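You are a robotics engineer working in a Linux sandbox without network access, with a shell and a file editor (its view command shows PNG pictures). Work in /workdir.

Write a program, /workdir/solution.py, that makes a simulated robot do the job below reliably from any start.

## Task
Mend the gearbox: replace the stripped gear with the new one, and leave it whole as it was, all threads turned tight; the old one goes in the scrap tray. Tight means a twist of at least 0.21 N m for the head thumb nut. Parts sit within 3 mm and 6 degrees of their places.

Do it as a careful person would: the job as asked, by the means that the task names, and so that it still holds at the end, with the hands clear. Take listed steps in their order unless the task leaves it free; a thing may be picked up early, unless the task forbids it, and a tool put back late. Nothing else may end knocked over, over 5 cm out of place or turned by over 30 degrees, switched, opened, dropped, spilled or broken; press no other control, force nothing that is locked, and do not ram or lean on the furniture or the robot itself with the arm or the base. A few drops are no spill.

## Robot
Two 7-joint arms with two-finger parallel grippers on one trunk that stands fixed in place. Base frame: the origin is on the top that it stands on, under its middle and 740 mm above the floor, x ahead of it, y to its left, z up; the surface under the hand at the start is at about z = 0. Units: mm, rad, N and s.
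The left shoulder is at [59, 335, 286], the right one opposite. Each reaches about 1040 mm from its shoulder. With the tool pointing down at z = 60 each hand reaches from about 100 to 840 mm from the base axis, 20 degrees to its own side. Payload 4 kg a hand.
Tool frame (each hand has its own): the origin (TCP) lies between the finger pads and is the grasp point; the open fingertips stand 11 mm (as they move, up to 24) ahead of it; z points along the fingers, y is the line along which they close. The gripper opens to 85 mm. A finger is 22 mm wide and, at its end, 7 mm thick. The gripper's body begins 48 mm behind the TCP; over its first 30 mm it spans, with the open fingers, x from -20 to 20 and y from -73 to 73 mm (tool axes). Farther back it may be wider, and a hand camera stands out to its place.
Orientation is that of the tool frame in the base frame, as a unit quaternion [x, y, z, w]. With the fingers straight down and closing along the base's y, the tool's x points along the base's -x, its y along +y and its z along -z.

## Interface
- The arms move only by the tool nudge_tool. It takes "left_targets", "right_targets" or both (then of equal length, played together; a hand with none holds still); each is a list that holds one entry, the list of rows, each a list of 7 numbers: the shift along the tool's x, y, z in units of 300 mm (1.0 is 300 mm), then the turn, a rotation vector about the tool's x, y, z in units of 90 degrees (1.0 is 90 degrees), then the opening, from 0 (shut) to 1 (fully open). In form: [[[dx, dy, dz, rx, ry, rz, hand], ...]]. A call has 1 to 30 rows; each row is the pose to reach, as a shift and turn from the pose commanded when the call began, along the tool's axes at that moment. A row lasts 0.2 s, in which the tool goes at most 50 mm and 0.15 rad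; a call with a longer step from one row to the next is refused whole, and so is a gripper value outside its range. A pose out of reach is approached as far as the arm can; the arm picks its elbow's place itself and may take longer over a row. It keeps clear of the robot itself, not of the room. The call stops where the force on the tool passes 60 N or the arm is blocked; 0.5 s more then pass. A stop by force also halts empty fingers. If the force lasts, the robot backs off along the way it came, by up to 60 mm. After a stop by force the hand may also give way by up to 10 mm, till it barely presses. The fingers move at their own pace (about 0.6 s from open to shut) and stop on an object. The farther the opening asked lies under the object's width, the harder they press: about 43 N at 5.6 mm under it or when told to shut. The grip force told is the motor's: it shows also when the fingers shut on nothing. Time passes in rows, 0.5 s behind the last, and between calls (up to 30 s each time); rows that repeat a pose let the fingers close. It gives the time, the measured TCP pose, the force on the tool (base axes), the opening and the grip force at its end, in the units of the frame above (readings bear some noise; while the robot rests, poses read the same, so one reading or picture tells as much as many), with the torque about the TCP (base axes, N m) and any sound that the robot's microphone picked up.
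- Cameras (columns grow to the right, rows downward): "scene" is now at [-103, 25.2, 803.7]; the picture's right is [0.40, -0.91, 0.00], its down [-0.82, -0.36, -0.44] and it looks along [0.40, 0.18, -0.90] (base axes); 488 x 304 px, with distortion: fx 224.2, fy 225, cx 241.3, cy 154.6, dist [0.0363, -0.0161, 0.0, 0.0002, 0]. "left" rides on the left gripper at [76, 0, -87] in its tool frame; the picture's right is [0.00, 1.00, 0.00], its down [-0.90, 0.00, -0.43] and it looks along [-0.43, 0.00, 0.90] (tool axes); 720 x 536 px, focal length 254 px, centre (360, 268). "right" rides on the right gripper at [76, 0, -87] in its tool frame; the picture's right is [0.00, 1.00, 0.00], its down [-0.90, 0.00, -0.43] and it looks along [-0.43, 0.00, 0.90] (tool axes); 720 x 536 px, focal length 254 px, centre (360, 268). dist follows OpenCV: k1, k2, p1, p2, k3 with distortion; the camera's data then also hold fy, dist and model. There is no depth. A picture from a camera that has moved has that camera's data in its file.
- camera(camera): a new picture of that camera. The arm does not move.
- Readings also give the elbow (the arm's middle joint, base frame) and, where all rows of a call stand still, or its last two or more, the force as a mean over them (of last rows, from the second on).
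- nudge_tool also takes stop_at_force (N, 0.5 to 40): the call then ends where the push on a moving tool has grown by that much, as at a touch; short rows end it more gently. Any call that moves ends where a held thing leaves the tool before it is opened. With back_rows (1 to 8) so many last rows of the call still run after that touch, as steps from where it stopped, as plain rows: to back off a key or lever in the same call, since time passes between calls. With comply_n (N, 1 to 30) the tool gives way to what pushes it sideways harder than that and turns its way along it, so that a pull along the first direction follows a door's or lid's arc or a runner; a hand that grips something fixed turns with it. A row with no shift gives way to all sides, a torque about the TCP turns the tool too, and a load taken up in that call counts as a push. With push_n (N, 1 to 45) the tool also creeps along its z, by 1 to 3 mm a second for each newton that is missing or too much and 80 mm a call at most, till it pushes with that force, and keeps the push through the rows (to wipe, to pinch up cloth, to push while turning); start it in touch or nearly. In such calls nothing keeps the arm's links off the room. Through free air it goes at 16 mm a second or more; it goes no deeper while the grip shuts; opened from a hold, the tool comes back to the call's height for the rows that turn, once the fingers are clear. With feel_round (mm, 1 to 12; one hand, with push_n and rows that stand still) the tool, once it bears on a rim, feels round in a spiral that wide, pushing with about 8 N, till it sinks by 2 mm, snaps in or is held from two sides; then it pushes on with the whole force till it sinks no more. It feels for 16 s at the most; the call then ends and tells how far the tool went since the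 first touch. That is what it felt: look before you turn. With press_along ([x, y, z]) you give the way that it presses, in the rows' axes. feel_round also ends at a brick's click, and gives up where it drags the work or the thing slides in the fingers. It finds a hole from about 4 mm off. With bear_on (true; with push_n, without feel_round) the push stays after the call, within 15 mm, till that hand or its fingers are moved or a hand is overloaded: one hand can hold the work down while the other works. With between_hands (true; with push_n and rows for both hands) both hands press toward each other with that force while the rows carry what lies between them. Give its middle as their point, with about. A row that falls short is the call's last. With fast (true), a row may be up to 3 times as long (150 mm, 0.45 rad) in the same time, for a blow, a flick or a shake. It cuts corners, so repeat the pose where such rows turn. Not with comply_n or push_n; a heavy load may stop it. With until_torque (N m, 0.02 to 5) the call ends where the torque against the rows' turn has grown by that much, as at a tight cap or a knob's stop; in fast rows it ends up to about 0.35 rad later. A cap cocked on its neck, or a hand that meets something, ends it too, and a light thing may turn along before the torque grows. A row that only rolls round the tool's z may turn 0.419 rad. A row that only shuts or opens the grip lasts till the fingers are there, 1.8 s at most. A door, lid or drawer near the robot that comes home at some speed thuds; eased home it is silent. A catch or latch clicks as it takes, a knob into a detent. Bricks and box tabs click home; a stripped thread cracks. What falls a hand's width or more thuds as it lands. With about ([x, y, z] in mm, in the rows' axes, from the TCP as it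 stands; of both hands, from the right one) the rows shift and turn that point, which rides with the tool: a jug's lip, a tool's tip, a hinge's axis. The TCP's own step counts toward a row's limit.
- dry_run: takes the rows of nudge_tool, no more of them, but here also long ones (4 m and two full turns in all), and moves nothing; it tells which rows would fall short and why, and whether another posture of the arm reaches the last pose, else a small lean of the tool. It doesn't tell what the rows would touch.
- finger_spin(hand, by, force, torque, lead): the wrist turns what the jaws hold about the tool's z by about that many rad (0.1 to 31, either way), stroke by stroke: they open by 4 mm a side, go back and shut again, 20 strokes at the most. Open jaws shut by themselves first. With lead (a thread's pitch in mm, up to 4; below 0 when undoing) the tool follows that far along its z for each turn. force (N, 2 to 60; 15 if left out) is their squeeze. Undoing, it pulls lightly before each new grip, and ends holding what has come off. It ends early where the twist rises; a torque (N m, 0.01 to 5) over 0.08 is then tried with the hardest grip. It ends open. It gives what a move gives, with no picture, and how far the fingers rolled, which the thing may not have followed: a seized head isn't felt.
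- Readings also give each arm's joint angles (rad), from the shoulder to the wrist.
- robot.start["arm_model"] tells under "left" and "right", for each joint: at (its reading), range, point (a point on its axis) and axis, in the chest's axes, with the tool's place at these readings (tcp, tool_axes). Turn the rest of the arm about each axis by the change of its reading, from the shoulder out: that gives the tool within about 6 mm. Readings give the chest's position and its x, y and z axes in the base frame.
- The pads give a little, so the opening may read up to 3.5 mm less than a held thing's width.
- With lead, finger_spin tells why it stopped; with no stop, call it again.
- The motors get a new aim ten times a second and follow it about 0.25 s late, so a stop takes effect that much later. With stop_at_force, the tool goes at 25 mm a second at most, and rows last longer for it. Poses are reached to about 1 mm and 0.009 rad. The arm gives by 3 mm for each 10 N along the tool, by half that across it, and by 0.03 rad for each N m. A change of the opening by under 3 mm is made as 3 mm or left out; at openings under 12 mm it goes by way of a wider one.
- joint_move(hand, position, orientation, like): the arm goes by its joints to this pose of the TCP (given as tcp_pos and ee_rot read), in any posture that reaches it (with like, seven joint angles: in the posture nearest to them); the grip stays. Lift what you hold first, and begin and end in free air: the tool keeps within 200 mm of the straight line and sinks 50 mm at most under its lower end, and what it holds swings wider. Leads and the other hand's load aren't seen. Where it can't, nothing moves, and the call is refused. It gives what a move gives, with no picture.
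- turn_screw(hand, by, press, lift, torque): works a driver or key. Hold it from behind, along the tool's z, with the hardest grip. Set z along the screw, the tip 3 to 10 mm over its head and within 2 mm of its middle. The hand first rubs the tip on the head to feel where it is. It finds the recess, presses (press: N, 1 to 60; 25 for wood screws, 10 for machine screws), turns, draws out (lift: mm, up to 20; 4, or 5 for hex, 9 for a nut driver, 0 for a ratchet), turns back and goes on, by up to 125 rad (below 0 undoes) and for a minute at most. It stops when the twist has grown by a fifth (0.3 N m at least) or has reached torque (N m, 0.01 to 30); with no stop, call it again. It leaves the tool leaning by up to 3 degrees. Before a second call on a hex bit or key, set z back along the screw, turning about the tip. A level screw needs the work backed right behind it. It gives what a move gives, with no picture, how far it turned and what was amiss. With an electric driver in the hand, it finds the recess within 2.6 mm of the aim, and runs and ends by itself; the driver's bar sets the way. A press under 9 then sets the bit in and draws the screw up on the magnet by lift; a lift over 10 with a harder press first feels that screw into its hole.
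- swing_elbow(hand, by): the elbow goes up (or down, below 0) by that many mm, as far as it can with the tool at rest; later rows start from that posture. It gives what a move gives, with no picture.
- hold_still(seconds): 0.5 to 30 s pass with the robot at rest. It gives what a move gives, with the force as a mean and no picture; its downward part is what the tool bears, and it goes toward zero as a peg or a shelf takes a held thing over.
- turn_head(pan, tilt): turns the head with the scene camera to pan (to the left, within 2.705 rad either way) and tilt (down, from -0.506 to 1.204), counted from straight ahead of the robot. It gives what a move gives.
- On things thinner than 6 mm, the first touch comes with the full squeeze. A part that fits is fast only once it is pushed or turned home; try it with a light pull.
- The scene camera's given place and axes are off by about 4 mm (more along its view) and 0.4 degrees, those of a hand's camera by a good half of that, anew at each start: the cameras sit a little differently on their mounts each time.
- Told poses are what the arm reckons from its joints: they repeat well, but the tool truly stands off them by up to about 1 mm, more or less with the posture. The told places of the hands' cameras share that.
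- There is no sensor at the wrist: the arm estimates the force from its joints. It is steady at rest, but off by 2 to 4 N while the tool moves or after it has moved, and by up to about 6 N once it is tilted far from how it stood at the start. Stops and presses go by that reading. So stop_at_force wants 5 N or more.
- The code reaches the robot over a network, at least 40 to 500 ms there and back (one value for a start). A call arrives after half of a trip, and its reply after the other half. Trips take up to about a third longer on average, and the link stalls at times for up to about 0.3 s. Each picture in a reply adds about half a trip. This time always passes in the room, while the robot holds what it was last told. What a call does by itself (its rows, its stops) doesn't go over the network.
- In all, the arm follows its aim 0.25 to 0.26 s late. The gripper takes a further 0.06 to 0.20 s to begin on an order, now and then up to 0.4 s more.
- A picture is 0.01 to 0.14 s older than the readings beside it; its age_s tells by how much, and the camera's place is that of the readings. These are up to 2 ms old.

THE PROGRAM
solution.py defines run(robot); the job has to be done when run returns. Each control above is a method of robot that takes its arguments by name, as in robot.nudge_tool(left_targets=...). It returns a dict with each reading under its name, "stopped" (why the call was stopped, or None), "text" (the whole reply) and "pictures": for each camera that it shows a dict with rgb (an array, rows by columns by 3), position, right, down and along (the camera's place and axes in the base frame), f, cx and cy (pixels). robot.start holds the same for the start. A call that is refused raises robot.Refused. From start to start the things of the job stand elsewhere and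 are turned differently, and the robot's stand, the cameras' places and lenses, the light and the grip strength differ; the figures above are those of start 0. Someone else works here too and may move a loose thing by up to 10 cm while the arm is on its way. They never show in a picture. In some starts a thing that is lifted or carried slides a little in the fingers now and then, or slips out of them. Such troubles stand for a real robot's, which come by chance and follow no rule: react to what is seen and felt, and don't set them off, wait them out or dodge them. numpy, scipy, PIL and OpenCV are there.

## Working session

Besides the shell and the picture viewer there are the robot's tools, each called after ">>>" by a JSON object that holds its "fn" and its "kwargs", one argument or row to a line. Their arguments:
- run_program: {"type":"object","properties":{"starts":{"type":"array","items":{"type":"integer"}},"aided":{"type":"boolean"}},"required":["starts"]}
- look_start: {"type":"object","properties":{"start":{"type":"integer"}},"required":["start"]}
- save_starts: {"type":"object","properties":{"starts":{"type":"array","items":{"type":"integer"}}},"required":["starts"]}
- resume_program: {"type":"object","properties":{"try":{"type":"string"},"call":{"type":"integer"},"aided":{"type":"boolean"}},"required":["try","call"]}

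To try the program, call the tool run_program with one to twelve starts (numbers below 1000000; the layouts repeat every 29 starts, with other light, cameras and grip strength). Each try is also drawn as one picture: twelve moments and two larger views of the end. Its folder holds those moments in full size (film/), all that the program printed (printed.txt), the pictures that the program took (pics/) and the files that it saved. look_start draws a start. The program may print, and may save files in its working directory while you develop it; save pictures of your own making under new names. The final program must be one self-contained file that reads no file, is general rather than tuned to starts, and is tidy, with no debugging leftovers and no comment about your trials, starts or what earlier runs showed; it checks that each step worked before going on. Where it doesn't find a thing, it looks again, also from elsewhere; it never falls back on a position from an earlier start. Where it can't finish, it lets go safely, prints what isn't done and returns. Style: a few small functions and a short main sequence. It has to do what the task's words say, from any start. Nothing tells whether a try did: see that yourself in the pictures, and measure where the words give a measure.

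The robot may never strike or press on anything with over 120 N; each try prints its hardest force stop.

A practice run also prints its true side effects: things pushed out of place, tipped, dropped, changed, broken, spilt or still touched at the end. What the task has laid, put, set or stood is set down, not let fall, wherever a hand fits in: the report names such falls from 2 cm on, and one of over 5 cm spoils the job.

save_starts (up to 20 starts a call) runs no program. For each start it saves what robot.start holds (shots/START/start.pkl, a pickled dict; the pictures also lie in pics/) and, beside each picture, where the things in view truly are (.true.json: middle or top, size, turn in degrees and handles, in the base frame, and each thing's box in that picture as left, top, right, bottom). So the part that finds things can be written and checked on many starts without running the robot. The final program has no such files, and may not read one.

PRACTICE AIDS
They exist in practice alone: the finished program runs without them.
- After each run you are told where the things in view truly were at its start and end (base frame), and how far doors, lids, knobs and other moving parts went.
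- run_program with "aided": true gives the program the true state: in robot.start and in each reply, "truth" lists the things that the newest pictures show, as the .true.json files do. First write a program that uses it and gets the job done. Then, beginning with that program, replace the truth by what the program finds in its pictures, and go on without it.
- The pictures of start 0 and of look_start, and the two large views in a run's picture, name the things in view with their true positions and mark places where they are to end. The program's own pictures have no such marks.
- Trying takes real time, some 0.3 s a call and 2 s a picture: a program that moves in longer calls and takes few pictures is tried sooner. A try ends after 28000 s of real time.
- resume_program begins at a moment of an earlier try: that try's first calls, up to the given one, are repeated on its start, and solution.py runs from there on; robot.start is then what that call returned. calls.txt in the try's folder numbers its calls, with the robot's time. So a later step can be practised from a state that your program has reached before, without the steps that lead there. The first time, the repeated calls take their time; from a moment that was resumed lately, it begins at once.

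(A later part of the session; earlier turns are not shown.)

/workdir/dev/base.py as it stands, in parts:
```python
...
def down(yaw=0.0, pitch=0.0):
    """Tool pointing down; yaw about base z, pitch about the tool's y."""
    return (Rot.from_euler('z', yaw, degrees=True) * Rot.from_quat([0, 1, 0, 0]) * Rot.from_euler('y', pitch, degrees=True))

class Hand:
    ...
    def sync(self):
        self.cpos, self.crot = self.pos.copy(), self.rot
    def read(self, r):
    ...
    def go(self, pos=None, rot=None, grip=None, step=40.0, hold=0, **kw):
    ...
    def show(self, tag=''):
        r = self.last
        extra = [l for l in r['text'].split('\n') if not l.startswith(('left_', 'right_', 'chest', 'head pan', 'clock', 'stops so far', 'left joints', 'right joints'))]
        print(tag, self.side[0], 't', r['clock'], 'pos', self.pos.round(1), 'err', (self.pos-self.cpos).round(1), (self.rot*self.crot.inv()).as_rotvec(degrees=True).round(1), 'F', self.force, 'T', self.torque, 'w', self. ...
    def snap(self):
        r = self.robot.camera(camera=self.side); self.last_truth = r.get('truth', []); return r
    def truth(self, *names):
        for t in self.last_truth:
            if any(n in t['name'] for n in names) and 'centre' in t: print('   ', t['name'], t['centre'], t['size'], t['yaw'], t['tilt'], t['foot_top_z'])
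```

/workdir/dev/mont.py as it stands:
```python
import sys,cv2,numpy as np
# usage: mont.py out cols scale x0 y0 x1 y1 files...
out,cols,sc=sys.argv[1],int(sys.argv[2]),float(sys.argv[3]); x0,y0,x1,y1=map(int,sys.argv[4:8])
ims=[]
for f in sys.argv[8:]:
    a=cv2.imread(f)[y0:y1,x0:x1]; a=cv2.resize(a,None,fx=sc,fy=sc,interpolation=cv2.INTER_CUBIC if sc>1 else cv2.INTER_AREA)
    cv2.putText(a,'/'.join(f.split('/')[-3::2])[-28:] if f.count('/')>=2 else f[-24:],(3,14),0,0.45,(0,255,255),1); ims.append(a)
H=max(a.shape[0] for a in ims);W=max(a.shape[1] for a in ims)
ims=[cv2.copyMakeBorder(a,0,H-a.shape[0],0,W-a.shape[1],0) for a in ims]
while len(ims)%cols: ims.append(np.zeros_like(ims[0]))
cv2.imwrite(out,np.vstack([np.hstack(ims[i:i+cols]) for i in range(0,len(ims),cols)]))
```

>>> {"fn": "run_program", "kwargs": {
  "starts": [0],
  "aided": true
}}

```text
start 0: the program ran to its end; ended at 228 s after 16 calls; force stops 0; side effects: rotor nut is still touched; picture: runs/006_start0/film.png
truly, at the start (base frame, mm): new gear middle [142.0, -9.0, 12.0], turned 178.0 degrees; bearing block middle [315.0, -90.0, 62.0], turned -90.0 degrees; swash plate middle [310.0, -90.0, 91.0], turned -90.0 degrees; rotor head middle [315.0, -90.0, 115.0], turned -90.0 degrees; head thumb nut middle [315.0, -90.0, 136.0], turned -90.0 degrees; stripped gear middle [315.0, -90.0, 44.0], turned -90.0 degrees; scrap tray top [265.0, 282.0, 4.0], turned 164.0 degrees; tail rotor middle [620.0, 125.0, 541.0], turned to -0.0 degrees (shut 0.0, open 360.0); blue tool box lid middle [623.0, -445.0, 270.0], turned to -0.0 degrees (shut 0.0, open 100.0); leaflet middle [548.0, -24.0, 133.0], turned -90.0 degrees; scrap tray middle [265.0, 282.0, 13.0], turned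 164.0 degrees; blue tool box middle [631.0, -448.0, 115.0], turned 65.0 degrees
truly, at the end (base frame, mm): new gear middle [142.0, -9.0, 12.0], turned 178.0 degrees; bearing block middle [315.0, -90.0, 62.0], turned -90.0 degrees; swash plate middle [310.0, -90.0, 91.0], turned -90.0 degrees; rotor head middle [315.0, -90.0, 115.0], turned -90.0 degrees; head thumb nut middle [315.0, -90.0, 178.0], turned 6.0 degrees; stripped gear middle [315.0, -90.0, 44.0], turned -90.0 degrees; scrap tray top [265.0, 282.0, 4.0], turned 164.0 degrees; leaflet middle [548.0, -24.0, 133.0], turned -90.0 degrees; scrap tray middle [265.0, 282.0, 13.0], turned 164.0 degrees; folded orange t-shirt middle [320.0, -473.0, 31.0], turned -89.0 degrees; folded orange t-shirt middle [328.0, -468.0, 10.0], turned -91.0 degrees
truly, parts that move: tail rotor turns from 0 (shut) to 360 (open) degrees: -0 at the start, -0 to -0 on the way, -0 at the end; blue tool box lid turns from 0 (shut) to 100 (open) degrees: -0 at the start, -0 to -0 on the way, -0 at the end
 l t 3.1 pos [315.6 100.5 299.5] err [ 0.6  0.5 -0.5] [ 0.  -0.1  0.2] F [-0.7  1.5 -2. ] T [-0.26  0.05  0.05] w 85.1 0.2 q [-0.28 -0.03 -0.54  2.05 -0.61  1.05  1.6 ] []
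 l t 6.2 pos [306.8  53.  187.6] err [0. 0. 0.] [0. 0. 0.] F [ 0.4 -0.6 -3. ] T [-0.23  0.08  0.07] w 85.1 0.0 q [-0.61  0.61 -1.04  2.52 -1.86  0.35  3.04] ['left hand out of reach, approached as far as the arm can: row 4 (row 4: joint 4, 7 at its end (1 is at the shoulder); short by 26.0 mm and 0.087 rad)']
 r t 8.2 pos [314.3 -89.9 250.7] err [-0.7  0.1  0.7] [ 0.  -0.1 -0.1] F [-0.2 -1.  -0.5] T [ 0.12 -0.04  0.14] w 85.1 0.0 q [ 0.04  0.26 -0.87  1.85  0.22  1.13  2.14] []
 r t 9.6 pos [314.3 -89.5 154.1] err [-0.7  0.5 -0.4] [ 0.   0.  -0.1] F [-1.3  0.6  0.1] T [-0.12 -0.22  0.01] w 47.3 0.0 q [ 0.17  0.42 -0.78  2.03  0.4   0.84  1.97] []
spin r t 83.0 pos [314.7 -89.7 156.2] err [0. 0. 0.] [0. 0. 0.] F [ 0.1 -0.7  0.2] T [ 0.01 -0.27  0.  ] w 47.6 0.1 q [-0.13  0.93 -1.58  2.03  1.    1.31  3.06] ['fingers rolled: -14.312', 'strokes: 6']
    rotor head [315.0, -90.0, 115.0] [134.0, 30.0, 30.0] -90.0 0 [100.0, 130.0]
    head thumb nut [315.0, -90.0, 139.0] [32.0, 32.0, 13.0] 9.0 0 [132.0, 145.0]
spin r t 154.5 pos [315.2 -90.  158.4] err [0. 0. 0.] [0. 0. 0.] F [ 0.4 -1.  -0.7] T [ 0.28 -0.11  0.06] w 47.6 0.1 q [-0.13  0.97 -1.61  2.01  1.    1.36  3.06] ['fingers rolled: -12.566', 'strokes: 5']
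    rotor head [315.0, -90.0, 115.0] [134.0, 30.0, 30.0] -90.0 0 [100.0, 130.0]
    head thumb nut [315.0, -90.0, 141.0] [32.0, 32.0, 13.0] 8.0 0 [134.0, 147.0]
spin r t 223.8 pos [315.4 -89.6 165.2] err [0. 0. 0.] [0. 0. 0.] F [ 0.4 -0.3 -1. ] T [-0.08 -0.25  0.03] w 31.9 43.0 q [-0.12  1.02 -1.68  2.01  1.03  1.43  3.01] ['fingers rolled: -12.566', 'strokes: 5', 'stopped: it has come off its thread and is still held']
    rotor head [315.0, -90.0, 115.0] [134.0, 30.0, 30.0] -90.0 0 [100.0, 130.0]
    head thumb nut [316.0, -90.0, 148.0] [32.0, 32.0, 13.0] 6.0 0 [141.0, 154.0]
 r t 226.8 pos [314.8 -89.5 195.4] err [-0.6  0.1  0.2] [-0.2 -0.  -0.2] F [ 0.3 -1.  -1.3] T [ 0.07 -0.06  0.02] w 31.9 42.5 q [-0.12  1.05 -1.8   1.96  1.01  1.57  2.98] []
    head thumb nut [315.0, -90.0, 178.0] [32.0, 32.0, 13.0] 6.0 0 [171.0, 184.0]
```

```bash
cd /workdir; ls -d runs/*; cat $(ls -d runs/* | tail -1)/printed.txt
```

```text
runs/002_start1
runs/004_start0
runs/005_start0
runs/006_start0
 l t 3.1 pos [315.6 100.5 299.5] err [ 0.6  0.5 -0.5] [ 0.  -0.1  0.2] F [-0.7  1.5 -2. ] T [-0.26  0.05  0.05] w 85.1 0.2 q [-0.28 -0.03 -0.54  2.05 -0.61  1.05  1.6 ] []
 l t 6.2 pos [306.8  53.  187.6] err [0. 0. 0.] [0. 0. 0.] F [ 0.4 -0.6 -3. ] T [-0.23  0.08  0.07] w 85.1 0.0 q [-0.61  0.61 -1.04  2.52 -1.86  0.35  3.04] ['left hand out of reach, approached as far as the arm can: row 4 (row 4: joint 4, 7 at its end (1 is at the shoulder); short by 26.0 mm and 0.087 rad)']
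 r t 8.2 pos [314.3 -89.9 250.7] err [-0.7  0.1  0.7] [ 0.  -0.1 -0.1] F [-0.2 -1.  -0.5] T [ 0.12 -0.04  0.14] w 85.1 0.0 q [ 0.04  0.26 -0.87  1.85  0.22  1.13  2.14] []
 r t 9.6 pos [314.3 -89.5 154.1] err [-0.7  0.5 -0.4] [ 0.   0.  -0.1] F [-1.3  0.6  0.1] T [-0.12 -0.22  0.01] w 47.3 0.0 q [ 0.17  0.42 -0.78  2.03  0.4   0.84  1.97] []
spin r t 83.0 pos [314.7 -89.7 156.2] err [0. 0. 0.] [0. 0. 0.] F [ 0.1 -0.7  0.2] T [ 0.01 -0.27  0.  ] w 47.6 0.1 q [-0.13  0.93 -1.58  2.03  1.    1.31  3.06] ['fingers rolled: -14.312', 'strokes: 6']
    rotor head [315.0, -90.0, 115.0] [134.0, 30.0, 30.0] -90.0 0 [100.0, 130.0]
    head thumb nut [315.0, -90.0, 139.0] [32.0, 32.0, 13.0] 9.0 0 [132.0, 145.0]
spin r t 154.5 pos [315.2 -90.  158.4] err [0. 0. 0.] [0. 0. 0.] F [ 0.4 -1.  -0.7] T [ 0.28 -0.11  0.06] w 47.6 0.1 q [-0.13  0.97 -1.61  2.01  1.    1.36  3.06] ['fingers rolled: -12.566', 'strokes: 5']
    rotor head [315.0, -90.0, 115.0] [134.0, 30.0, 30.0] -90.0 0 [100.0, 130.0]
    head thumb nut [315.0, -90.0, 141.0] [32.0, 32.0, 13.0] 8.0 0 [134.0, 147.0]
spin r t 223.8 pos [315.4 -89.6 165.2] err [0. 0. 0.] [0. 0. 0.] F [ 0.4 -0.3 -1. ] T [-0.08 -0.25  0.03] w 31.9 43.0 q [-0.12  1.02 -1.68  2.01  1.03  1.43  3.01] ['fingers rolled: -12.566', 'strokes: 5', 'stopped: it has come off its thread and is still held']
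    rotor head [315.0, -90.0, 115.0] [134.0, 30.0, 30.0] -90.0 0 [100.0, 130.0]
    head thumb nut [316.0, -90.0, 148.0] [32.0, 32.0, 13.0] 6.0 0 [141.0, 154.0]
 r t 226.8 pos [314.8 -89.5 195.4] err [-0.6  0.1  0.2] [-0.2 -0.  -0.2] F [ 0.3 -1.  -1.3] T [ 0.07 -0.06  0.02] w 31.9 42.5 q [-0.12  1.05 -1.8   1.96  1.01  1.57  2.98] []
    head thumb nut [315.0, -90.0, 178.0] [32.0, 32.0, 13.0] 6.0 0 [171.0, 184.0]
```

```bash
cd /workdir; P=runs/006_start0/pics; ls $P | grep png; python3 dev/mont.py m.png 2 2.2 200 150 520 400 $(ls $P/*left.png | tail -2) $(ls $P/*right.png | tail -2); cat runs/006_start0/calls.txt
```

```text
000_left.png
000_right.png
000_scene.png
008_right.png
009_left.png
012_right.png
013_left.png
016_right.png
017_left.png
019_right.png
020_left.png
1 3.1 s nudge_tool
2 6.2 s nudge_tool
3 8.2 s nudge_tool
4 9.6 s nudge_tool
5 83.0 s finger_spin
6 83.3 s camera
7 83.7 s camera
8 154.5 s finger_spin
9 154.8 s camera
10 155.2 s camera
11 223.8 s finger_spin
12 224.2 s camera
13 224.6 s camera
14 226.8 s nudge_tool
15 227.0 s camera
16 227.5 s camera
```

View /workdir/m.png

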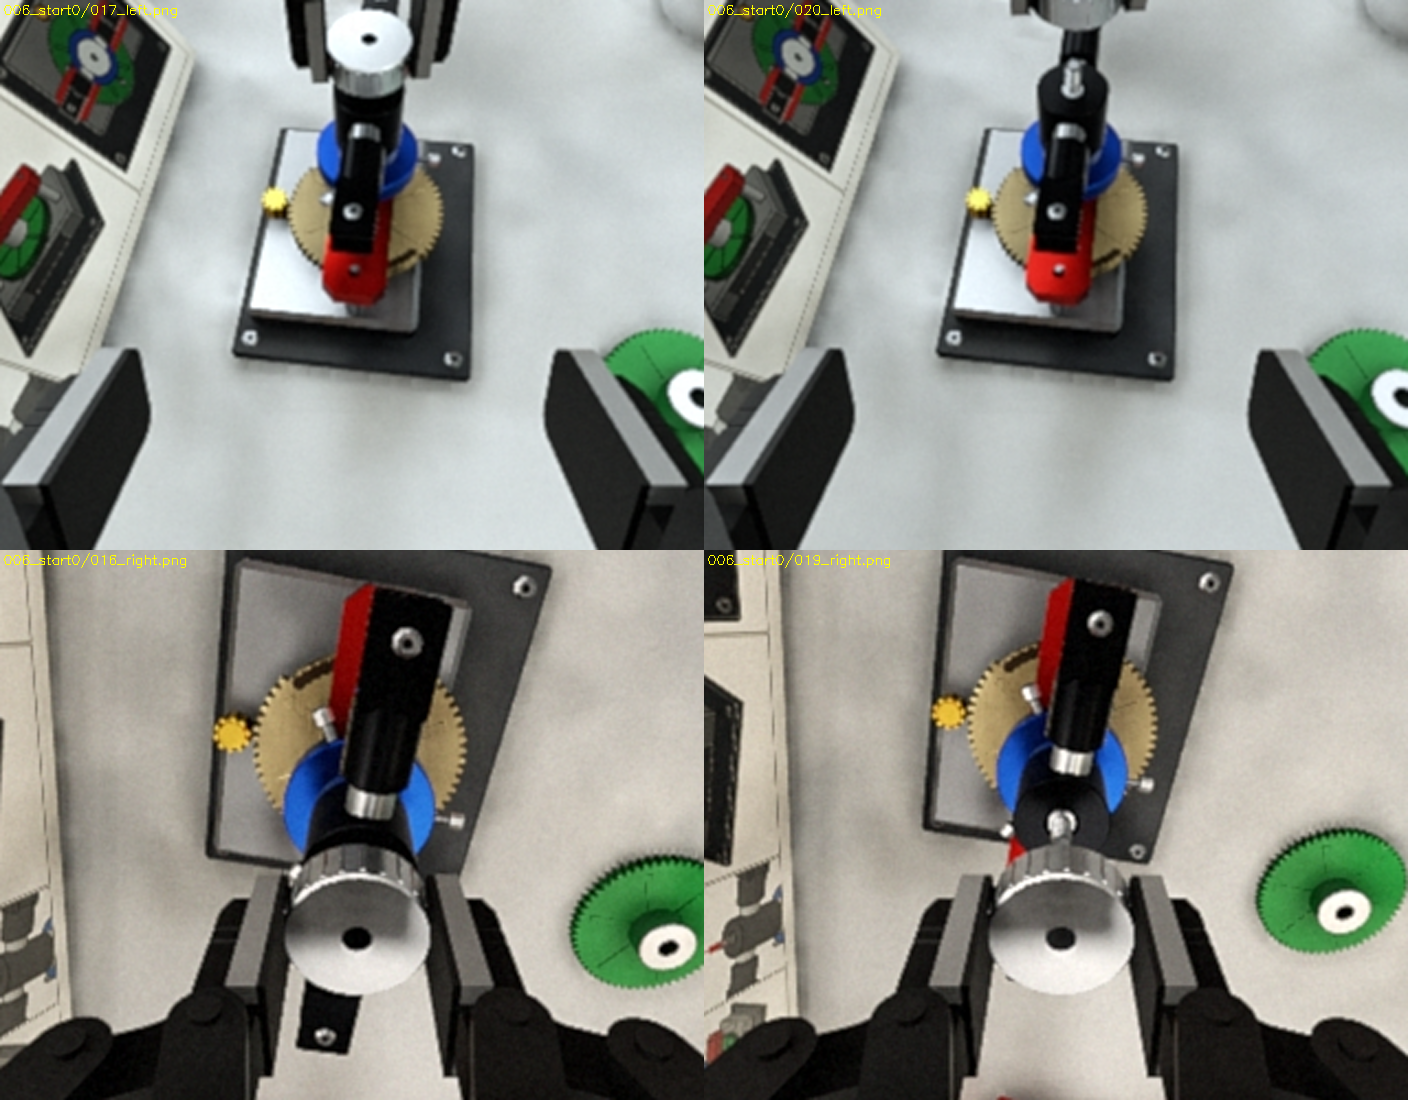

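```bash
cd /workdir; cat >> dev/base.py <<'E'

def tip_ahead(w):
    c = -0.079 + w / 114.0
    return 11 + 53 * (math.sqrt(1 - c * c) - 0.751)

def tilted(xy, floor, w, yaw, pitch=30, inset=6.0, gap=1.5):
    """TCP pose whose pads take a part with its axis at xy, the lower finger corner gap above floor."""
    R = down(yaw, pitch)
    corner = R.apply([-11, 0, tip_ahead(w)])
    u = down(yaw, 0).apply([1, 0, 0])
    return np.array([xy[0], xy[1], floor + gap]) - u * inset - corner, R
E
cat dev/base.py > solution.py; cat >> solution.py <<'E'
def run(robot):
    R = Hand(robot, 'right'); L = Hand(robot, 'left')
    M = np.array([315., -90])
    R.go([390, -230, 300], down(-30, 30)); R.show()
    R.go([380, -200, 150], down(-35, 55)); R.show()
    L.go([315, -90, 260], down(90)); L.show()
    L.go([315, -90, 154.5], grip=0.55); L.show(); R.snap()
    for i in range(4):
        L.read(robot.finger_spin(hand='left', by=-25, force=30, lead=-1.0)); L.sync(); L.show('spin')
        if L.width < 34: break
    L.grip = 0
    L.go(L.cpos + [0,0,30], step=5); L.show(); L.snap(); L.truth('nut'); R.snap()
E
```

```text
(no output)
```

>>> {"fn": "run_program", "kwargs": {
  "starts": [0],
  "aided": true
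}}

```text
start 0: the program ran to its end; ended at 224 s after 11 calls; force stops 0; side effects: rotor nut is still touched; blue toolbox lid is still touched; picture: runs/007_start0/film.png
truly, at the start (base frame, mm): new gear middle [142.0, -9.0, 12.0], turned 178.0 degrees; bearing block middle [315.0, -90.0, 62.0], turned -90.0 degrees; swash plate middle [310.0, -90.0, 91.0], turned -90.0 degrees; rotor head middle [315.0, -90.0, 115.0], turned -90.0 degrees; head thumb nut middle [315.0, -90.0, 136.0], turned -90.0 degrees; stripped gear middle [315.0, -90.0, 44.0], turned -90.0 degrees; scrap tray top [265.0, 282.0, 4.0], turned 164.0 degrees; tail rotor middle [620.0, 125.0, 541.0], turned to -0.0 degrees (shut 0.0, open 360.0); blue tool box lid middle [623.0, -445.0, 270.0], turned to -0.0 degrees (shut 0.0, open 100.0); leaflet middle [548.0, -24.0, 133.0], turned -90.0 degrees; scrap tray middle [265.0, 282.0, 13.0], turned 164.0 degrees; blue tool box middle [631.0, -448.0, 115.0], turned 65.0 degrees
truly, at the end (base frame, mm): new gear middle [142.0, -9.0, 12.0], turned 178.0 degrees; bearing block middle [315.0, -90.0, 62.0], turned -90.0 degrees; swash plate middle [310.0, -90.0, 91.0], turned -90.0 degrees; rotor head middle [315.0, -90.0, 115.0], turned -90.0 degrees; head thumb nut middle [315.0, -89.0, 177.0], turned -29.0 degrees; stripped gear middle [315.0, -90.0, 44.0], turned -90.0 degrees; scrap tray top [265.0, 282.0, 4.0], turned 164.0 degrees; leaflet middle [548.0, -24.0, 133.0], turned -90.0 degrees; folded orange t-shirt middle [320.0, -473.0, 31.0], turned -89.0 degrees; folded orange t-shirt middle [328.0, -468.0, 10.0], turned -91.0 degrees; blue tool box middle [632.0, -448.0, 115.0], turned 65.0 degrees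; blue tool box lid middle [624.0, -445.0, 270.0], turned to -0.0 degrees (shut 0.0, open 100.0); scrap tray middle [265.0, 282.0, 13.0], turned 164.0 degrees
truly, parts that move: tail rotor turns from 0 (shut) to 360 (open) degrees: -0 at the start, -0 to -0 on the way, -0 at the end; blue tool box lid turns from 0 (shut) to 100 (open) degrees: -0 at the start, -0 to -0 on the way, -0 at the end
 r t 1.9 pos [ 389.3 -230.1  299.5] err [-0.7 -0.1 -0.5] [ 0.2  0.3 -0.1] F [ 0.1 -0.1  0.7] T [-0.15 -0.31  0.1 ] w 85.1 0.1 q [-0.39  0.5  -0.68  1.48 -0.07  1.64  2.34] []
 r t 3.5 pos [ 381.9 -198.2  154.4] err [1.9 1.8 4.4] [ 0.1 -0.5  0.5] F [0.2 0.1 2.4] T [-0.23 -0.18 -0.16] w 85.1 0.1 q [-0.38  0.96 -0.63  1.53 -0.14  1.49  2.39] ['the right forearm leant on something, up to 26 N']
 l t 6.7 pos [314.1 -90.4 260. ] err [-0.9 -0.4  0. ] [-0.   0.2 -0. ] F [-0.2  0.2 -2. ] T [-0.03  0.19 -0.06] w 85.1 0.1 q [ 0.76  0.51 -0.43  1.38  0.21  1.3   0.37] ['the right forearm leant on something, up to 26 N']
 l t 8.1 pos [314.9 -90.1 154.4] err [-0.1 -0.1 -0.1] [-0.1  0.2 -0.2] F [-0.8  0.3 -0.2] T [-0.02  0.16 -0.03] w 47.3 0.0 q [ 0.77  0.62 -0.4   1.57  0.26  1.01  0.33] ['the right forearm leant on something, up to 18 N']
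spin l t 80.1 pos [315.6 -90.6 157.1] err [0. 0. 0.] [0. 0. 0.] F [ 0.1  1.3 -0.2] T [-0.14  0.05 -0.11] w 47.6 0.1 q [ 1.6   0.74  1.    1.6  -0.68  1.18 -3.06] ['the right forearm leant on something, up to 19 N', 'fingers rolled: -13.631', 'strokes: 6']
spin l t 151.6 pos [315.2 -90.7 158.4] err [0. 0. 0.] [0. 0. 0.] F [ 1.4  0.6 -0.1] T [0.04 0.29 0.04] w 47.6 0.0 q [ 1.6   0.74  0.99  1.59 -0.66  1.18 -3.07] ['fingers rolled: -12.566', 'strokes: 5']
spin l t 220.6 pos [315.3 -90.1 165.3] err [0. 0. 0.] [0. 0. 0.] F [ 0.9 -0.8 -1.2] T [ 0.36  0.39 -0.06] w 31.9 43.0 q [ 1.64  0.77  1.1   1.59 -0.73  1.24 -3.01] ['fingers rolled: -12.566', 'strokes: 5', 'stopped: it has come off its thread and is still held']
 l t 222.9 pos [315.  -89.8 195.3] err [-0.3  0.3  0. ] [-0.  -0.1  0. ] F [ 1.   1.6 -1.6] T [-0.19  0.29 -0.07] w 31.9 42.7 q [ 1.68  0.77  1.2   1.55 -0.74  1.33 -3.  ] []
    head thumb nut [315.0, -89.0, 177.0] [32.0, 32.0, 13.0] -29.0 0 [171.0, 184.0]
```

```bash
cd /workdir; cat >> dev/base.py <<'E'

class Arm:
    def __init__(self, start, side):
        m = start['arm_model'][side]
        self.at = np.array(m['at']); self.lim = np.array(m['range'])
        C = np.array(start['chest axes']).T; c = np.array(start['chest position'])
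        self.pts = np.array(m['point']) @ C.T + c; self.axes = np.array(m['axis']) @ C.T
        self.axes /= np.linalg.norm(self.axes, axis=1)[:, None]
        self.tcp = C @ np.array(m['tcp']) + c; self.R0 = Rot.from_matrix(C @ np.array(m['tool_axes']).T).as_matrix()
    def fk(self, q):
        R, t = np.eye(3), np.zeros(3); P, A = [], []
        for p, a, d in zip(self.pts, self.axes, q - self.at):
            P.append(R @ p + t); A.append(R @ a)
            Q = cv2.Rodrigues(a * d)[0]
            t = t + R @ (p - Q @ p); R = R @ Q
        return R @ self.tcp + t, R @ self.R0, np.array(P), np.array(A)
    def ik(self, pos, rot, q, q3=0.0):
        q = np.array(q, float); q[2] = q3; Rt = rot.as_matrix(); free = [0, 1, 3, 4, 5, 6]
        for _ in range(60):
            p, R, P, A = self.fk(q)
            e = np.r_[(pos - p) / 300, cv2.Rodrigues(Rt @ R.T)[0].ravel()]
            if np.abs(e).max() < 1e-4: return q
            J = np.c_[np.cross(A, p - P) / 300, A].T[:, free]
            dq = J.T @ np.linalg.solve(J @ J.T + 1e-3 * np.eye(6), e)
            q[free] += dq * min(1, 0.4 / np.abs(dq).max())
        return None
E
cat > dev/k.py <<'E'
import sys,pickle; sys.path.insert(0,'dev')
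from base import *
np.set_printoptions(suppress=True,precision=2,linewidth=200)
st=pickle.load(open('shots/0/start.pkl','rb')); A=Arm(st,'left')
print(A.fk(np.array([ 1.68,0.77,1.2,1.55,-0.74,1.33,-3.]))[2])
for M in [(315,-90),(265,-90),(265,-140),(315,-140)]:
  for z,yaw,pitch in [(160,90,0),(180,90,30),(60,90,30),(60,90,36)]:
    for q3 in [0,-0.5]:
      q=A.ik(np.array([*M,z]),down(yaw,pitch),[0.77,0.62,-0.4,1.57,0.26,1.01,0.33],q3)
      print(M,z,yaw,pitch,q, A.fk(q)[2][3])
E
python3 dev/k.py
cat dev/base.py > solution.py; cat >> solution.py <<'E'
def run(robot):
    R = Hand(robot, 'right'); L = Hand(robot, 'left')
    M = np.array([315., -90])
    R.go([370, -200, 200], down(-35, 45)); R.show()
    like=[0.77,0.62,-0.4,1.57,0.26,1.01,0.33]
    L.go(L.cpos + [0,0,30])
    L.read(robot.joint_move(hand='left', position=[315,-90,225], orientation=list(down(90).as_quat()), like=like)); L.sync(); L.show('jm')
    L.go([200, -200, 200], down(90)); L.show()
    L.go([200, -200, 40]); L.show()
    L.go([200, -200, 15], step=3, stop_at_force=6); L.show(); L.snap(); L.truth('nut')
    L.go(grip=0.55, hold=2); L.show(); L.go([200,-200,100]); L.snap(); L.truth('nut')
    L.go([200,-200,200])
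    def take(floor, w, yaw=90, pitch=30, open_=None, inset=6, gap=1.5, name=''):
        p, Q = tilted(M, floor, w, yaw, pitch, inset, gap)
        L.go([p[0], p[1], 200], Q, grip=(w + 14) / 85); L.snap()
        L.go(p + [0,0,10], step=20); L.go(p, step=3); L.show('at'); L.snap()
        L.go(grip=0); L.show('shut'); L.snap(); R.snap(); L.truth(name)
        L.go([p[0], p[1], p[2] + 150 - floor], step=6, stop_at_force=15); L.show('up'); L.snap(); R.snap(); L.truth(name)
        return p, Q
    def put(xy, z, w, name):
        d = L.cpos[:2] - M
        L.go([*(xy + d), L.cpos[2]]); L.go([*(xy + d), z + 12], step=20)
        L.go([*(xy + d), z - 4], step=2, stop_at_force=6); L.show('put'); L.go(grip=(w + 14) / 85, hold=2); L.snap(); L.truth(name)
        L.go(L.cpos + [0,0,60]); L.snap(); L.truth(name); L.go([*L.cpos[:2], 200])
    p, Q = take(106, 30, name='rotor head'); put(np.array([140., -140]), p[2] - 100, 30, 'rotor head')
    p, Q = take(92, 30, name='swash', gap=1); put(np.array([300., 50]), p[2] - 82, 30, 'swash')
E
```

```text
[[ 59.77 330.12 157.6 ]
 [ 65.11 329.53 285.9 ]
 [ 55.54 183.27 436.99]
 [ 36.92  33.71 583.97]
 [220.97 -48.23 530.32]
 [315.89 -88.   505.22]
 [315.5  -89.52 337.73]]
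(315, -90) 160 90 0 [ 1.02  0.57  0.    1.57 -0.    1.    0.55] [183.01 138.82 639.95]
(315, -90) 160 90 0 [ 0.71  0.63 -0.5   1.56  0.33  1.04  0.27] [249.6  173.79 627.48]
(315, -90) 180 90 30 [ 0.8   0.37  0.    2.02 -0.81  0.5   1.45] [170.46 223.53 677.72]
(315, -90) 180 90 30 [ 0.43  0.43 -0.5   2.   -0.38  0.38  1.05] [218.43 265.07 670.28]
(315, -90) 60 90 30 [ 0.8   0.65  0.    2.12 -1.64  0.36  2.34] [240.5  150.9  621.09]
(315, -90) 60 90 30 [ 0.45  0.72 -0.5   2.11  1.44 -0.04 -0.65] [311.42 216.24 603.49]
(315, -90) 60 90 36 [ 0.75  0.68  0.    2.19 -1.94  0.48  2.7 ] [257.29 154.   613.17]
(315, -90) 60 90 36 [ 0.39  0.76 -0.5   2.18  0.73 -0.2   0.13] [327.35 227.06 594.01]
(265, -90) 160 90 0 [ 1.11  0.52  0.    1.66 -0.    0.96  0.46] [157.53 143.64 650.32]
(265, -90) 160 90 0 [ 0.79  0.58 -0.5   1.65  0.32  1.    0.17] [225.36 171.78 638.97]
(265, -90) 180 90 30 [ 0.91  0.31  0.    2.12 -0.86  0.42  1.41] [144.04 230.73 686.09]
(265, -90) 180 90 30 [ 0.52  0.36 -0.5   2.1  -0.42  0.31  1.  ] [190.49 263.08 680.33]
(265, -90) 60 90 30 [ 0.91  0.62  0.    2.23 -1.96  0.34  2.58] [213.77 140.77 628.78]
(265, -90) 60 90 30 [ 0.55  0.69 -0.5   2.21  0.12 -0.12  0.57] [290.32 197.28 612.02]
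(265, -90) 60 90 36 [ 0.86  0.66  0.    2.3  -2.21  0.5   2.89] [231.85 139.59 619.4 ]
(265, -90) 60 90 36 [ 0.49  0.73 -0.5   2.29  0.33 -0.3   0.43] [308.81 203.93 600.88]
(265, -140) 160 90 0 [ 1.16  0.61  0.    1.49 -0.    1.04  0.41] [162.33 110.21 629.78]
(265, -140) 160 90 0 [ 0.86  0.67 -0.5   1.48  0.35  1.08  0.14] [233.86 136.19 616.41]
(265, -140) 180 90 30 [ 0.99  0.39  0.    1.99 -0.75  0.41  1.22] [151.57 199.87 675.44]
(265, -140) 180 90 30 [ 0.62  0.44 -0.5   1.98 -0.17  0.32  0.7 ] [207.81 232.39 667.59]
(265, -140) 60 90 30 [ 0.99  0.66  0.    2.1  -1.79  0.28  2.31] [205.08 117.79 618.97]
(265, -140) 60 90 30 [ 0.64  0.73 -0.5   2.08 -0.56 -0.06  1.18] [287.44 168.95 601.09]
(265, -140) 60 90 36 [ 0.95  0.68  0.    2.17 -2.17  0.43  2.74] [218.8  117.08 612.18]
(265, -140) 60 90 36 [ 0.59  0.76 -0.5   2.16  0.21 -0.23  0.47] [302.21 174.78 592.9 ]
(315, -140) 160 90 0 [ 1.07  0.66  0.    1.4  -0.    1.08  0.5 ] [188.19 106.19 618.31]
(315, -140) 160 90 0 [ 0.79  0.72 -0.5   1.39  0.36  1.12  0.23] [257.38 138.19 604.13]
(315, -140) 180 90 30 [ 0.89  0.44  0.    1.9  -0.73  0.49  1.28] [177.39 194.21 666.46]
(315, -140) 180 90 30 [ 0.53  0.5  -0.5   1.88 -0.2   0.39  0.81] [234.   235.16 657.09]
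(315, -140) 60 90 30 [ 0.89  0.69  0.    2.   -1.47  0.32  2.08] [232.93 125.74 610.53]
(315, -140) 60 90 30 [ 0.54  0.76 -0.5   1.98  0.03  0.05  0.69] [310.22 185.74 591.81]
(315, -140) 60 90 36 [ 0.84  0.71  0.    2.07 -1.89  0.42  2.54] [246.34 128.48 604.75]
(315, -140) 60 90 36 [ 0.49  0.79 -0.5   2.06  0.69 -0.13  0.09] [323.53 195.09 584.82]
```

>>> {"fn": "resume_program", "kwargs": {
  "try": "007_start0",
  "call": 11,
  "aided": true
}}

```text
start 0: the program ran to its end; ended at 296 s after 49 calls; force stops 0; side effects: none; picture: runs/008_start0/film.png
truly, at the start (base frame, mm): new gear middle [142.0, -9.0, 12.0], turned 178.0 degrees; bearing block middle [315.0, -90.0, 62.0], turned -90.0 degrees; swash plate middle [310.0, -90.0, 91.0], turned -90.0 degrees; rotor head middle [315.0, -90.0, 115.0], turned -90.0 degrees; head thumb nut middle [315.0, -90.0, 136.0], turned -90.0 degrees; stripped gear middle [315.0, -90.0, 44.0], turned -90.0 degrees; scrap tray top [265.0, 282.0, 4.0], turned 164.0 degrees; tail rotor middle [620.0, 125.0, 541.0], turned to -0.0 degrees (shut 0.0, open 360.0); blue tool box lid middle [623.0, -445.0, 270.0], turned to -0.0 degrees (shut 0.0, open 100.0); leaflet middle [548.0, -24.0, 133.0], turned -90.0 degrees; scrap tray middle [265.0, 282.0, 13.0], turned 164.0 degrees; blue tool box middle [631.0, -448.0, 115.0], turned 65.0 degrees
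truly, at the end (base frame, mm): new gear middle [142.0, -9.0, 12.0], turned 178.0 degrees; bearing block middle [315.0, -90.0, 62.0], turned -90.0 degrees; shaft collar middle [315.0, -90.0, 75.0], turned -90.0 degrees; swash plate middle [295.0, 49.0, 9.0], turned -90.0 degrees; rotor head middle [140.0, -141.0, 15.0], turned -90.0 degrees; head thumb nut middle [199.0, -199.0, 7.0], turned 92.0 degrees; stripped gear middle [315.0, -90.0, 44.0], turned -90.0 degrees; scrap tray top [265.0, 282.0, 4.0], turned 164.0 degrees; leaflet middle [548.0, -24.0, 133.0], turned -90.0 degrees; scrap tray middle [265.0, 282.0, 13.0], turned 164.0 degrees; folded orange t-shirt middle [320.0, -473.0, 31.0], turned -89.0 degrees; folded orange t-shirt middle [328.0, -468.0, 10.0], turned -91.0 degrees; blue tool box lid middle [624.0, -445.0, 270.0], turned to -0.0 degrees (shut 0.0, open 100.0); blue tool box middle [632.0, -448.0, 115.0], turned 65.0 degrees
truly, parts that move: tail rotor turns from 0 (shut) to 360 (open) degrees: -0 at the start, -0 to -0 on the way, -0 at the end; blue tool box lid turns from 0 (shut) to 100 (open) degrees: -0 at the start, -0 to -0 on the way, -0 at the end
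.1 -0.9] T [ 0.18  0.08 -0.03] w 46.8 0.0 q [ 1.17  0.9  -0.26  1.46  0.28  0.82  0.05] []
    head thumb nut [199.0, -199.0, 7.0] [32.0, 32.0, 13.0] 92.0 0 [0.0, 13.0]
at l t 253.1 pos [315.4 -81.  132.9] err [ 0.4  0.9 -0.3] [0.3 0.1 0.1] F [-0.4  0.3 -1.1] T [-0.06  0.04  0.02] w 43.7 0.0 q [ 0.32  0.56 -0.64  2.07 -0.11  0.21  0.86] []
shut l t 254.9 pos [315.5 -80.9 133.1] err [ 0.5  1.  -0.1] [0.3 0.1 0.1] F [-0.4  0.3 -0.7] T [-0.05  0.05  0.01] w 30.0 42.7 q [ 0.32  0.56 -0.64  2.07 -0.12  0.21  0.86] []
    rotor head [315.0, -90.0, 115.0] [134.0, 30.0, 30.0] -90.0 0 [100.0, 130.0]
up l t 258.4 pos [315.9 -80.3 177.7] err [0.9 1.6 0.5] [0.2 0.  0.1] F [-2.8  0.2 -1.1] T [ 0.03 -0.27  0.21] w 30.0 42.6 q [ 0.27  0.46 -0.69  2.02 -0.14  0.35  0.84] []
    rotor head [315.0, -90.0, 159.0] [134.0, 30.0, 30.0] -90.0 0 [144.0, 174.0]
put l t 266.0 pos [ 139.9 -131.8   33. ] err [0. 0. 0.] [0. 0. 0.] F [-0.6  1.4 -0.6] T [-0.18  0.08  0.07] w 30.0 42.6 q [ 1.1   0.71 -0.28  2.28 -0.1  -0.34  0.4 ] ["stopped in row 8 (left hand): the force on the tool changed by as much as was asked; the commanded pose now lies on the row's line, as far along as the tool got"]
    rotor head [140.0, -141.0, 15.0] [134.0, 30.0, 30.0] -90.0 0 [0.0, 30.0]
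    rotor head [140.0, -141.0, 15.0] [134.0, 30.0, 30.0] -90.0 0 [0.0, 30.0]
at l t 277.0 pos [315.  -80.5 118.1] err [ 0.   1.4 -0.6] [-0.3  0.1  0.1] F [-1.7 -0.3 -1.2] T [ 0.13 -0.04  0.1 ] w 44.0 0.0 q [ 0.34  0.59 -0.61  2.09 -0.24  0.16  1.  ] []
shut l t 279.4 pos [315.  -80.6 118.6] err [ 0.   1.3 -0.1] [-0.3  0.   0.1] F [-1.5 -0.8 -1.1] T [ 0.21 -0.06  0.04] w 28.0 42.7 q [ 0.34  0.59 -0.61  2.1  -0.24  0.16  1.  ] []
    swash plate [310.0, -90.0, 91.0] [62.0, 58.0, 18.0] -90.0 0 [82.0, 100.0]
up l t 283.3 pos [315.4 -80.8 176.5] err [ 0.4  1.1 -0.2] [-0.3  0.   0.1] F [-1.   0.4 -2.3] T [-0.09 -0.04 -0.11] w 28.0 43.2 q [ 0.3   0.45 -0.63  2.03 -0.25  0.35  0.96] []
    swash plate [310.0, -90.0, 149.0] [62.0, 58.0, 18.0] -90.0 0 [140.0, 158.0]
put l t 290.4 pos [299.8  58.6  36. ] err [0. 0. 0.] [0. 0. 0.] F [-1.6  1.   0.4] T [-0.09 -0.03  0.18] w 28.0 42.6 q [-0.1   0.84 -0.76  2.44 -0.28 -0.21  1.44] ["stopped in row 8 (left hand): the force on the tool changed by as much as was asked; the commanded pose now lies on the row's line, as far along as the tool got"]
    swash plate [295.0, 49.0, 9.0] [62.0, 58.0, 18.0] -90.0 0 [0.0, 18.0]
    swash plate [295.0, 49.0, 9.0] [62.0, 58.0, 18.0] -90.0 0 [0.0, 18.0]
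```

```bash
cd /workdir; P=runs/008_start0/pics; ls $P | grep png | tr '\n' ' '; head -8 runs/008_start0/printed.txt
```

```text
016_right.png 024_left.png 027_left.png 031_left.png 034_left.png 036_left.png 037_right.png 039_left.png 040_right.png 046_left.png 048_left.png 051_left.png 054_left.png 057_left.png 058_right.png 060_left.png 061_right.png 067_left.png 069_left.png  r t 225.0 pos [ 369.3 -200.5  199.8] err [-0.7 -0.5 -0.2] [-0.1 -0.2 -0.3] F [-0.2 -0.4  1.3] T [-0.11 -0.23 -0.31] w 85.1 0.1 q [-0.39  0.74 -0.66  1.63 -0.14  1.44  2.33] []
jm l t 236.7 pos [314.9 -89.7 225.1] err [0. 0. 0.] [0. 0. 0.] F [-2.6  1.6  0.1] T [-0.18 -0.03 -0.12] w 31.9 43.0 q [ 0.83  0.52 -0.31  1.46  0.17  1.18  0.4 ] []
 l t 238.5 pos [ 199.7 -200.6  200.2] err [-0.3 -0.6  0.2] [ 0.1 -0.1 -0.3] F [-0.6 -0.2 -0.8] T [ 0.14  0.09 -0.13] w 31.9 42.8 q [ 1.14  0.68 -0.31  1.27  0.21  1.23  0.11] []
 l t 240.1 pos [ 198.6 -199.7   39.9] err [-1.4  0.3 -0.1] [-0.  -0.2 -0.3] F [ 0.6  0.5 -0.7] T [ 0.04  0.32 -0.07] w 31.9 42.5 q [ 1.16  0.88 -0.26  1.46  0.27  0.84  0.06] []
 l t 242.5 pos [ 198.9 -200.1   24.6] err [0. 0. 0.] [0. 0. 0.] F [-0.6  1.7 -0.1] T [-0.02  0.03  0.06] w 31.9 43.9 q [ 1.17  0.9  -0.26  1.46  0.28  0.82  0.05] ["stopped in row 8 (left hand): the force on the tool changed by as much as was asked; the commanded pose now lies on the row's line, as far along as the tool got"]
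    head thumb nut [199.0, -199.0, 7.0] [32.0, 32.0, 13.0] 91.0 0 [0.0, 13.0]
 l t 244.5 pos [ 198.5 -199.3   24.9] err [-0.4  0.8  0.3] [0. 0. 0.] F [-0.3 -0.1 -0.9] T [ 0.18  0.08 -0.03] w 46.8 0.0 q [ 1.17  0.9  -0.26  1.46  0.28  0.82  0.05] []
    head thumb nut [199.0, -199.0, 7.0] [32.0, 32.0, 13.0] 92.0 0 [0.0, 13.0]
```

```bash
cd /workdir; P=runs/008_start0/pics; python3 dev/mont.py m.png 3 1.3 180 100 540 460 $P/0{31,36,39,51,57,60}_left.png $P/0{37,58,61}_right.png
```

```text
(no output)
```

View /workdir/m.png

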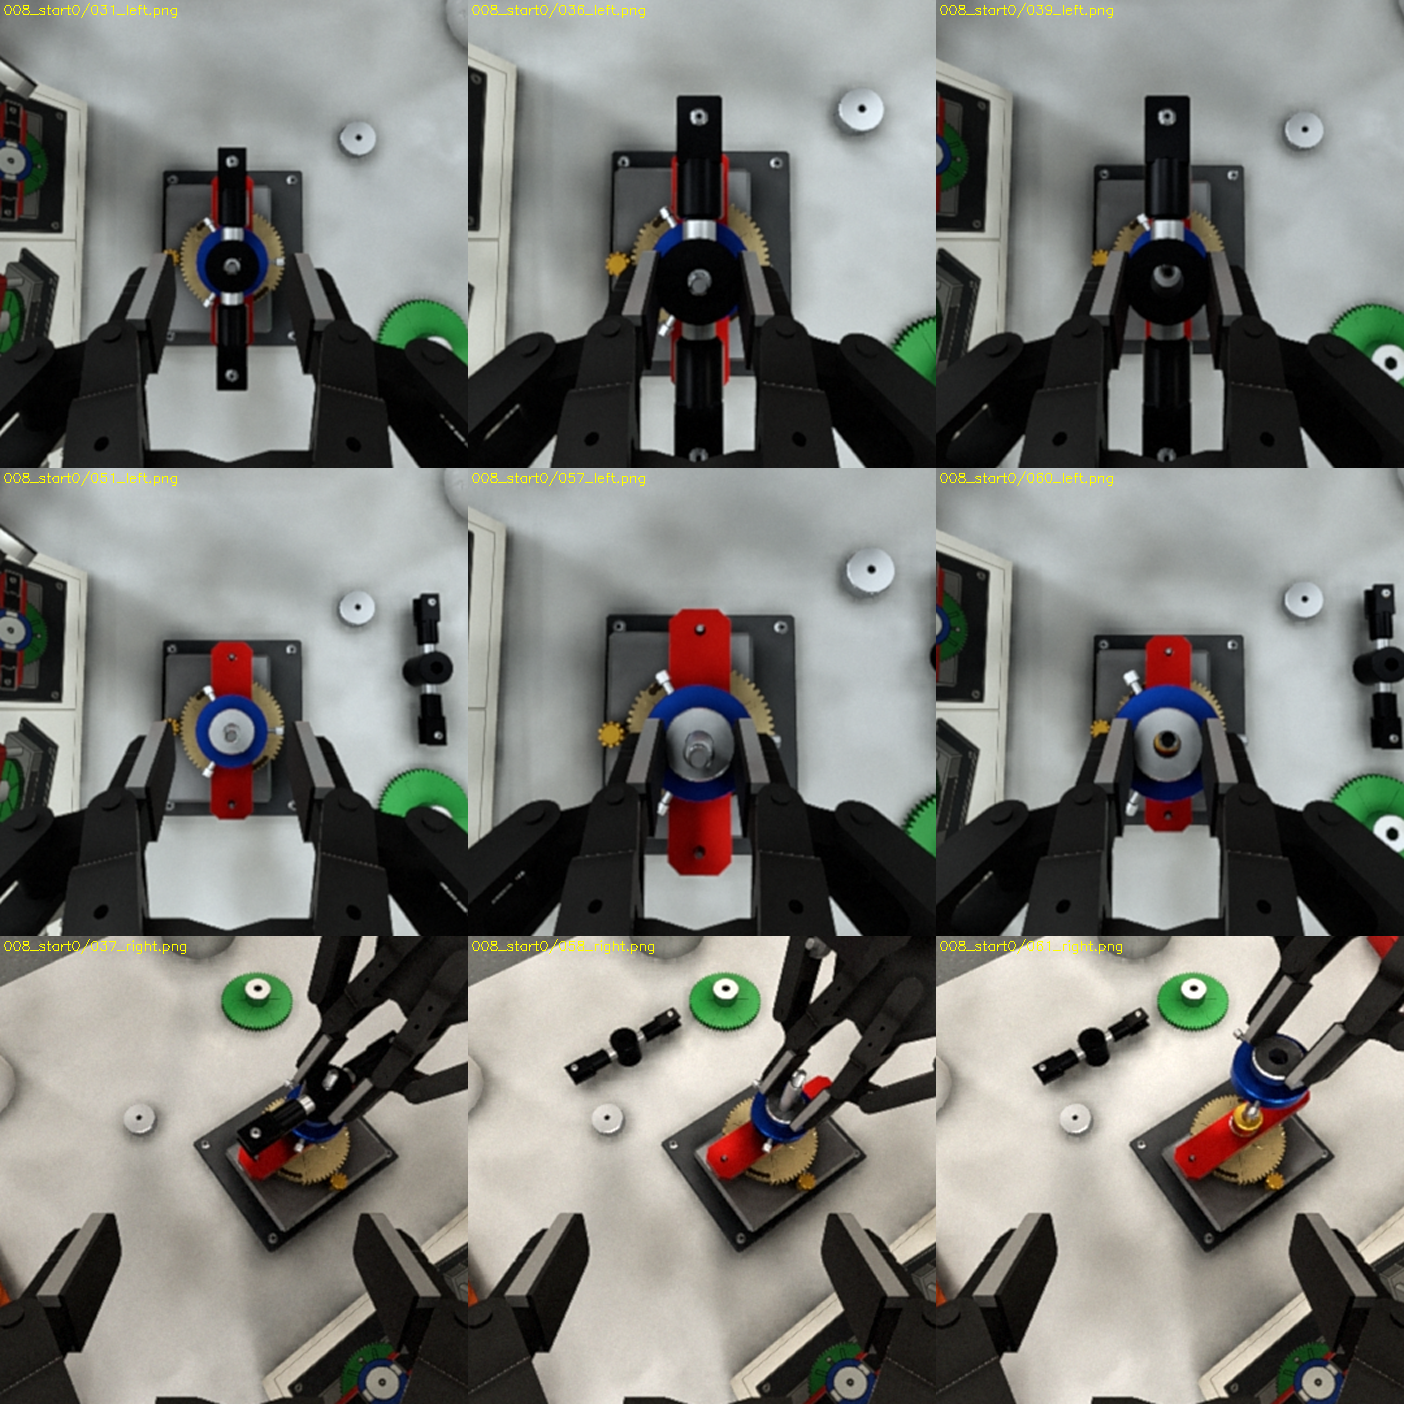

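```bash
cd /workdir; cat dev/base.py > solution.py; cat >> solution.py <<'E'
def run(robot):
    R = Hand(robot, 'right'); L = Hand(robot, 'left')
    M = np.array([315., -90])
    def take(floor, w, yaw=90, pitch=30, foot=0, inset=6, gap=1.5, name=''):
        p, Q = tilted(M, floor, w, yaw, pitch, inset, gap)
        L.go([p[0], p[1], 200], Q, grip=(w + 14) / 85); L.snap()
        L.go(p + [0,0,30], step=20); L.go(p, step=3, stop_at_force=10); L.show('at'); L.snap()
        L.go(grip=0); L.show('shut'); L.snap(); R.snap(); L.truth(name)
        L.go([p[0], p[1], p[2] + 150 - foot], step=6, stop_at_force=15); L.show('up'); L.snap(); R.snap(); L.truth(name)
        return p, Q
    def put(xy, z, w, name):
        d = L.cpos[:2] - M
        L.go([*(xy + d), L.cpos[2]]); L.go([*(xy + d), z + 12], step=20)
        L.go([*(xy + d), z - 4], step=2, stop_at_force=6); L.show('put'); L.go(grip=(w + 14) / 85, hold=2); L.snap(); L.truth(name)
        L.go(L.cpos + [0,0,60]); L.snap(); L.truth(name); L.go([*L.cpos[:2], 200])
    p, Q = take(68, 20, name='collar', foot=68); put(np.array([360., 40]), p[2] - 68, 20, 'collar')
    p, Q = take(53, 30, name='block', foot=56, gap=1); put(np.array([205., -90]), p[2] - 56 + 3, 30, 'block')
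    p, Q = take(41, 28, name='stripped', foot=32, gap=1)
    L.go([315, 50, 230]); R.snap()
    R.go([360, -150, 130], down(-35, 45)); R.snap()
E
```

```text
(no output)
```

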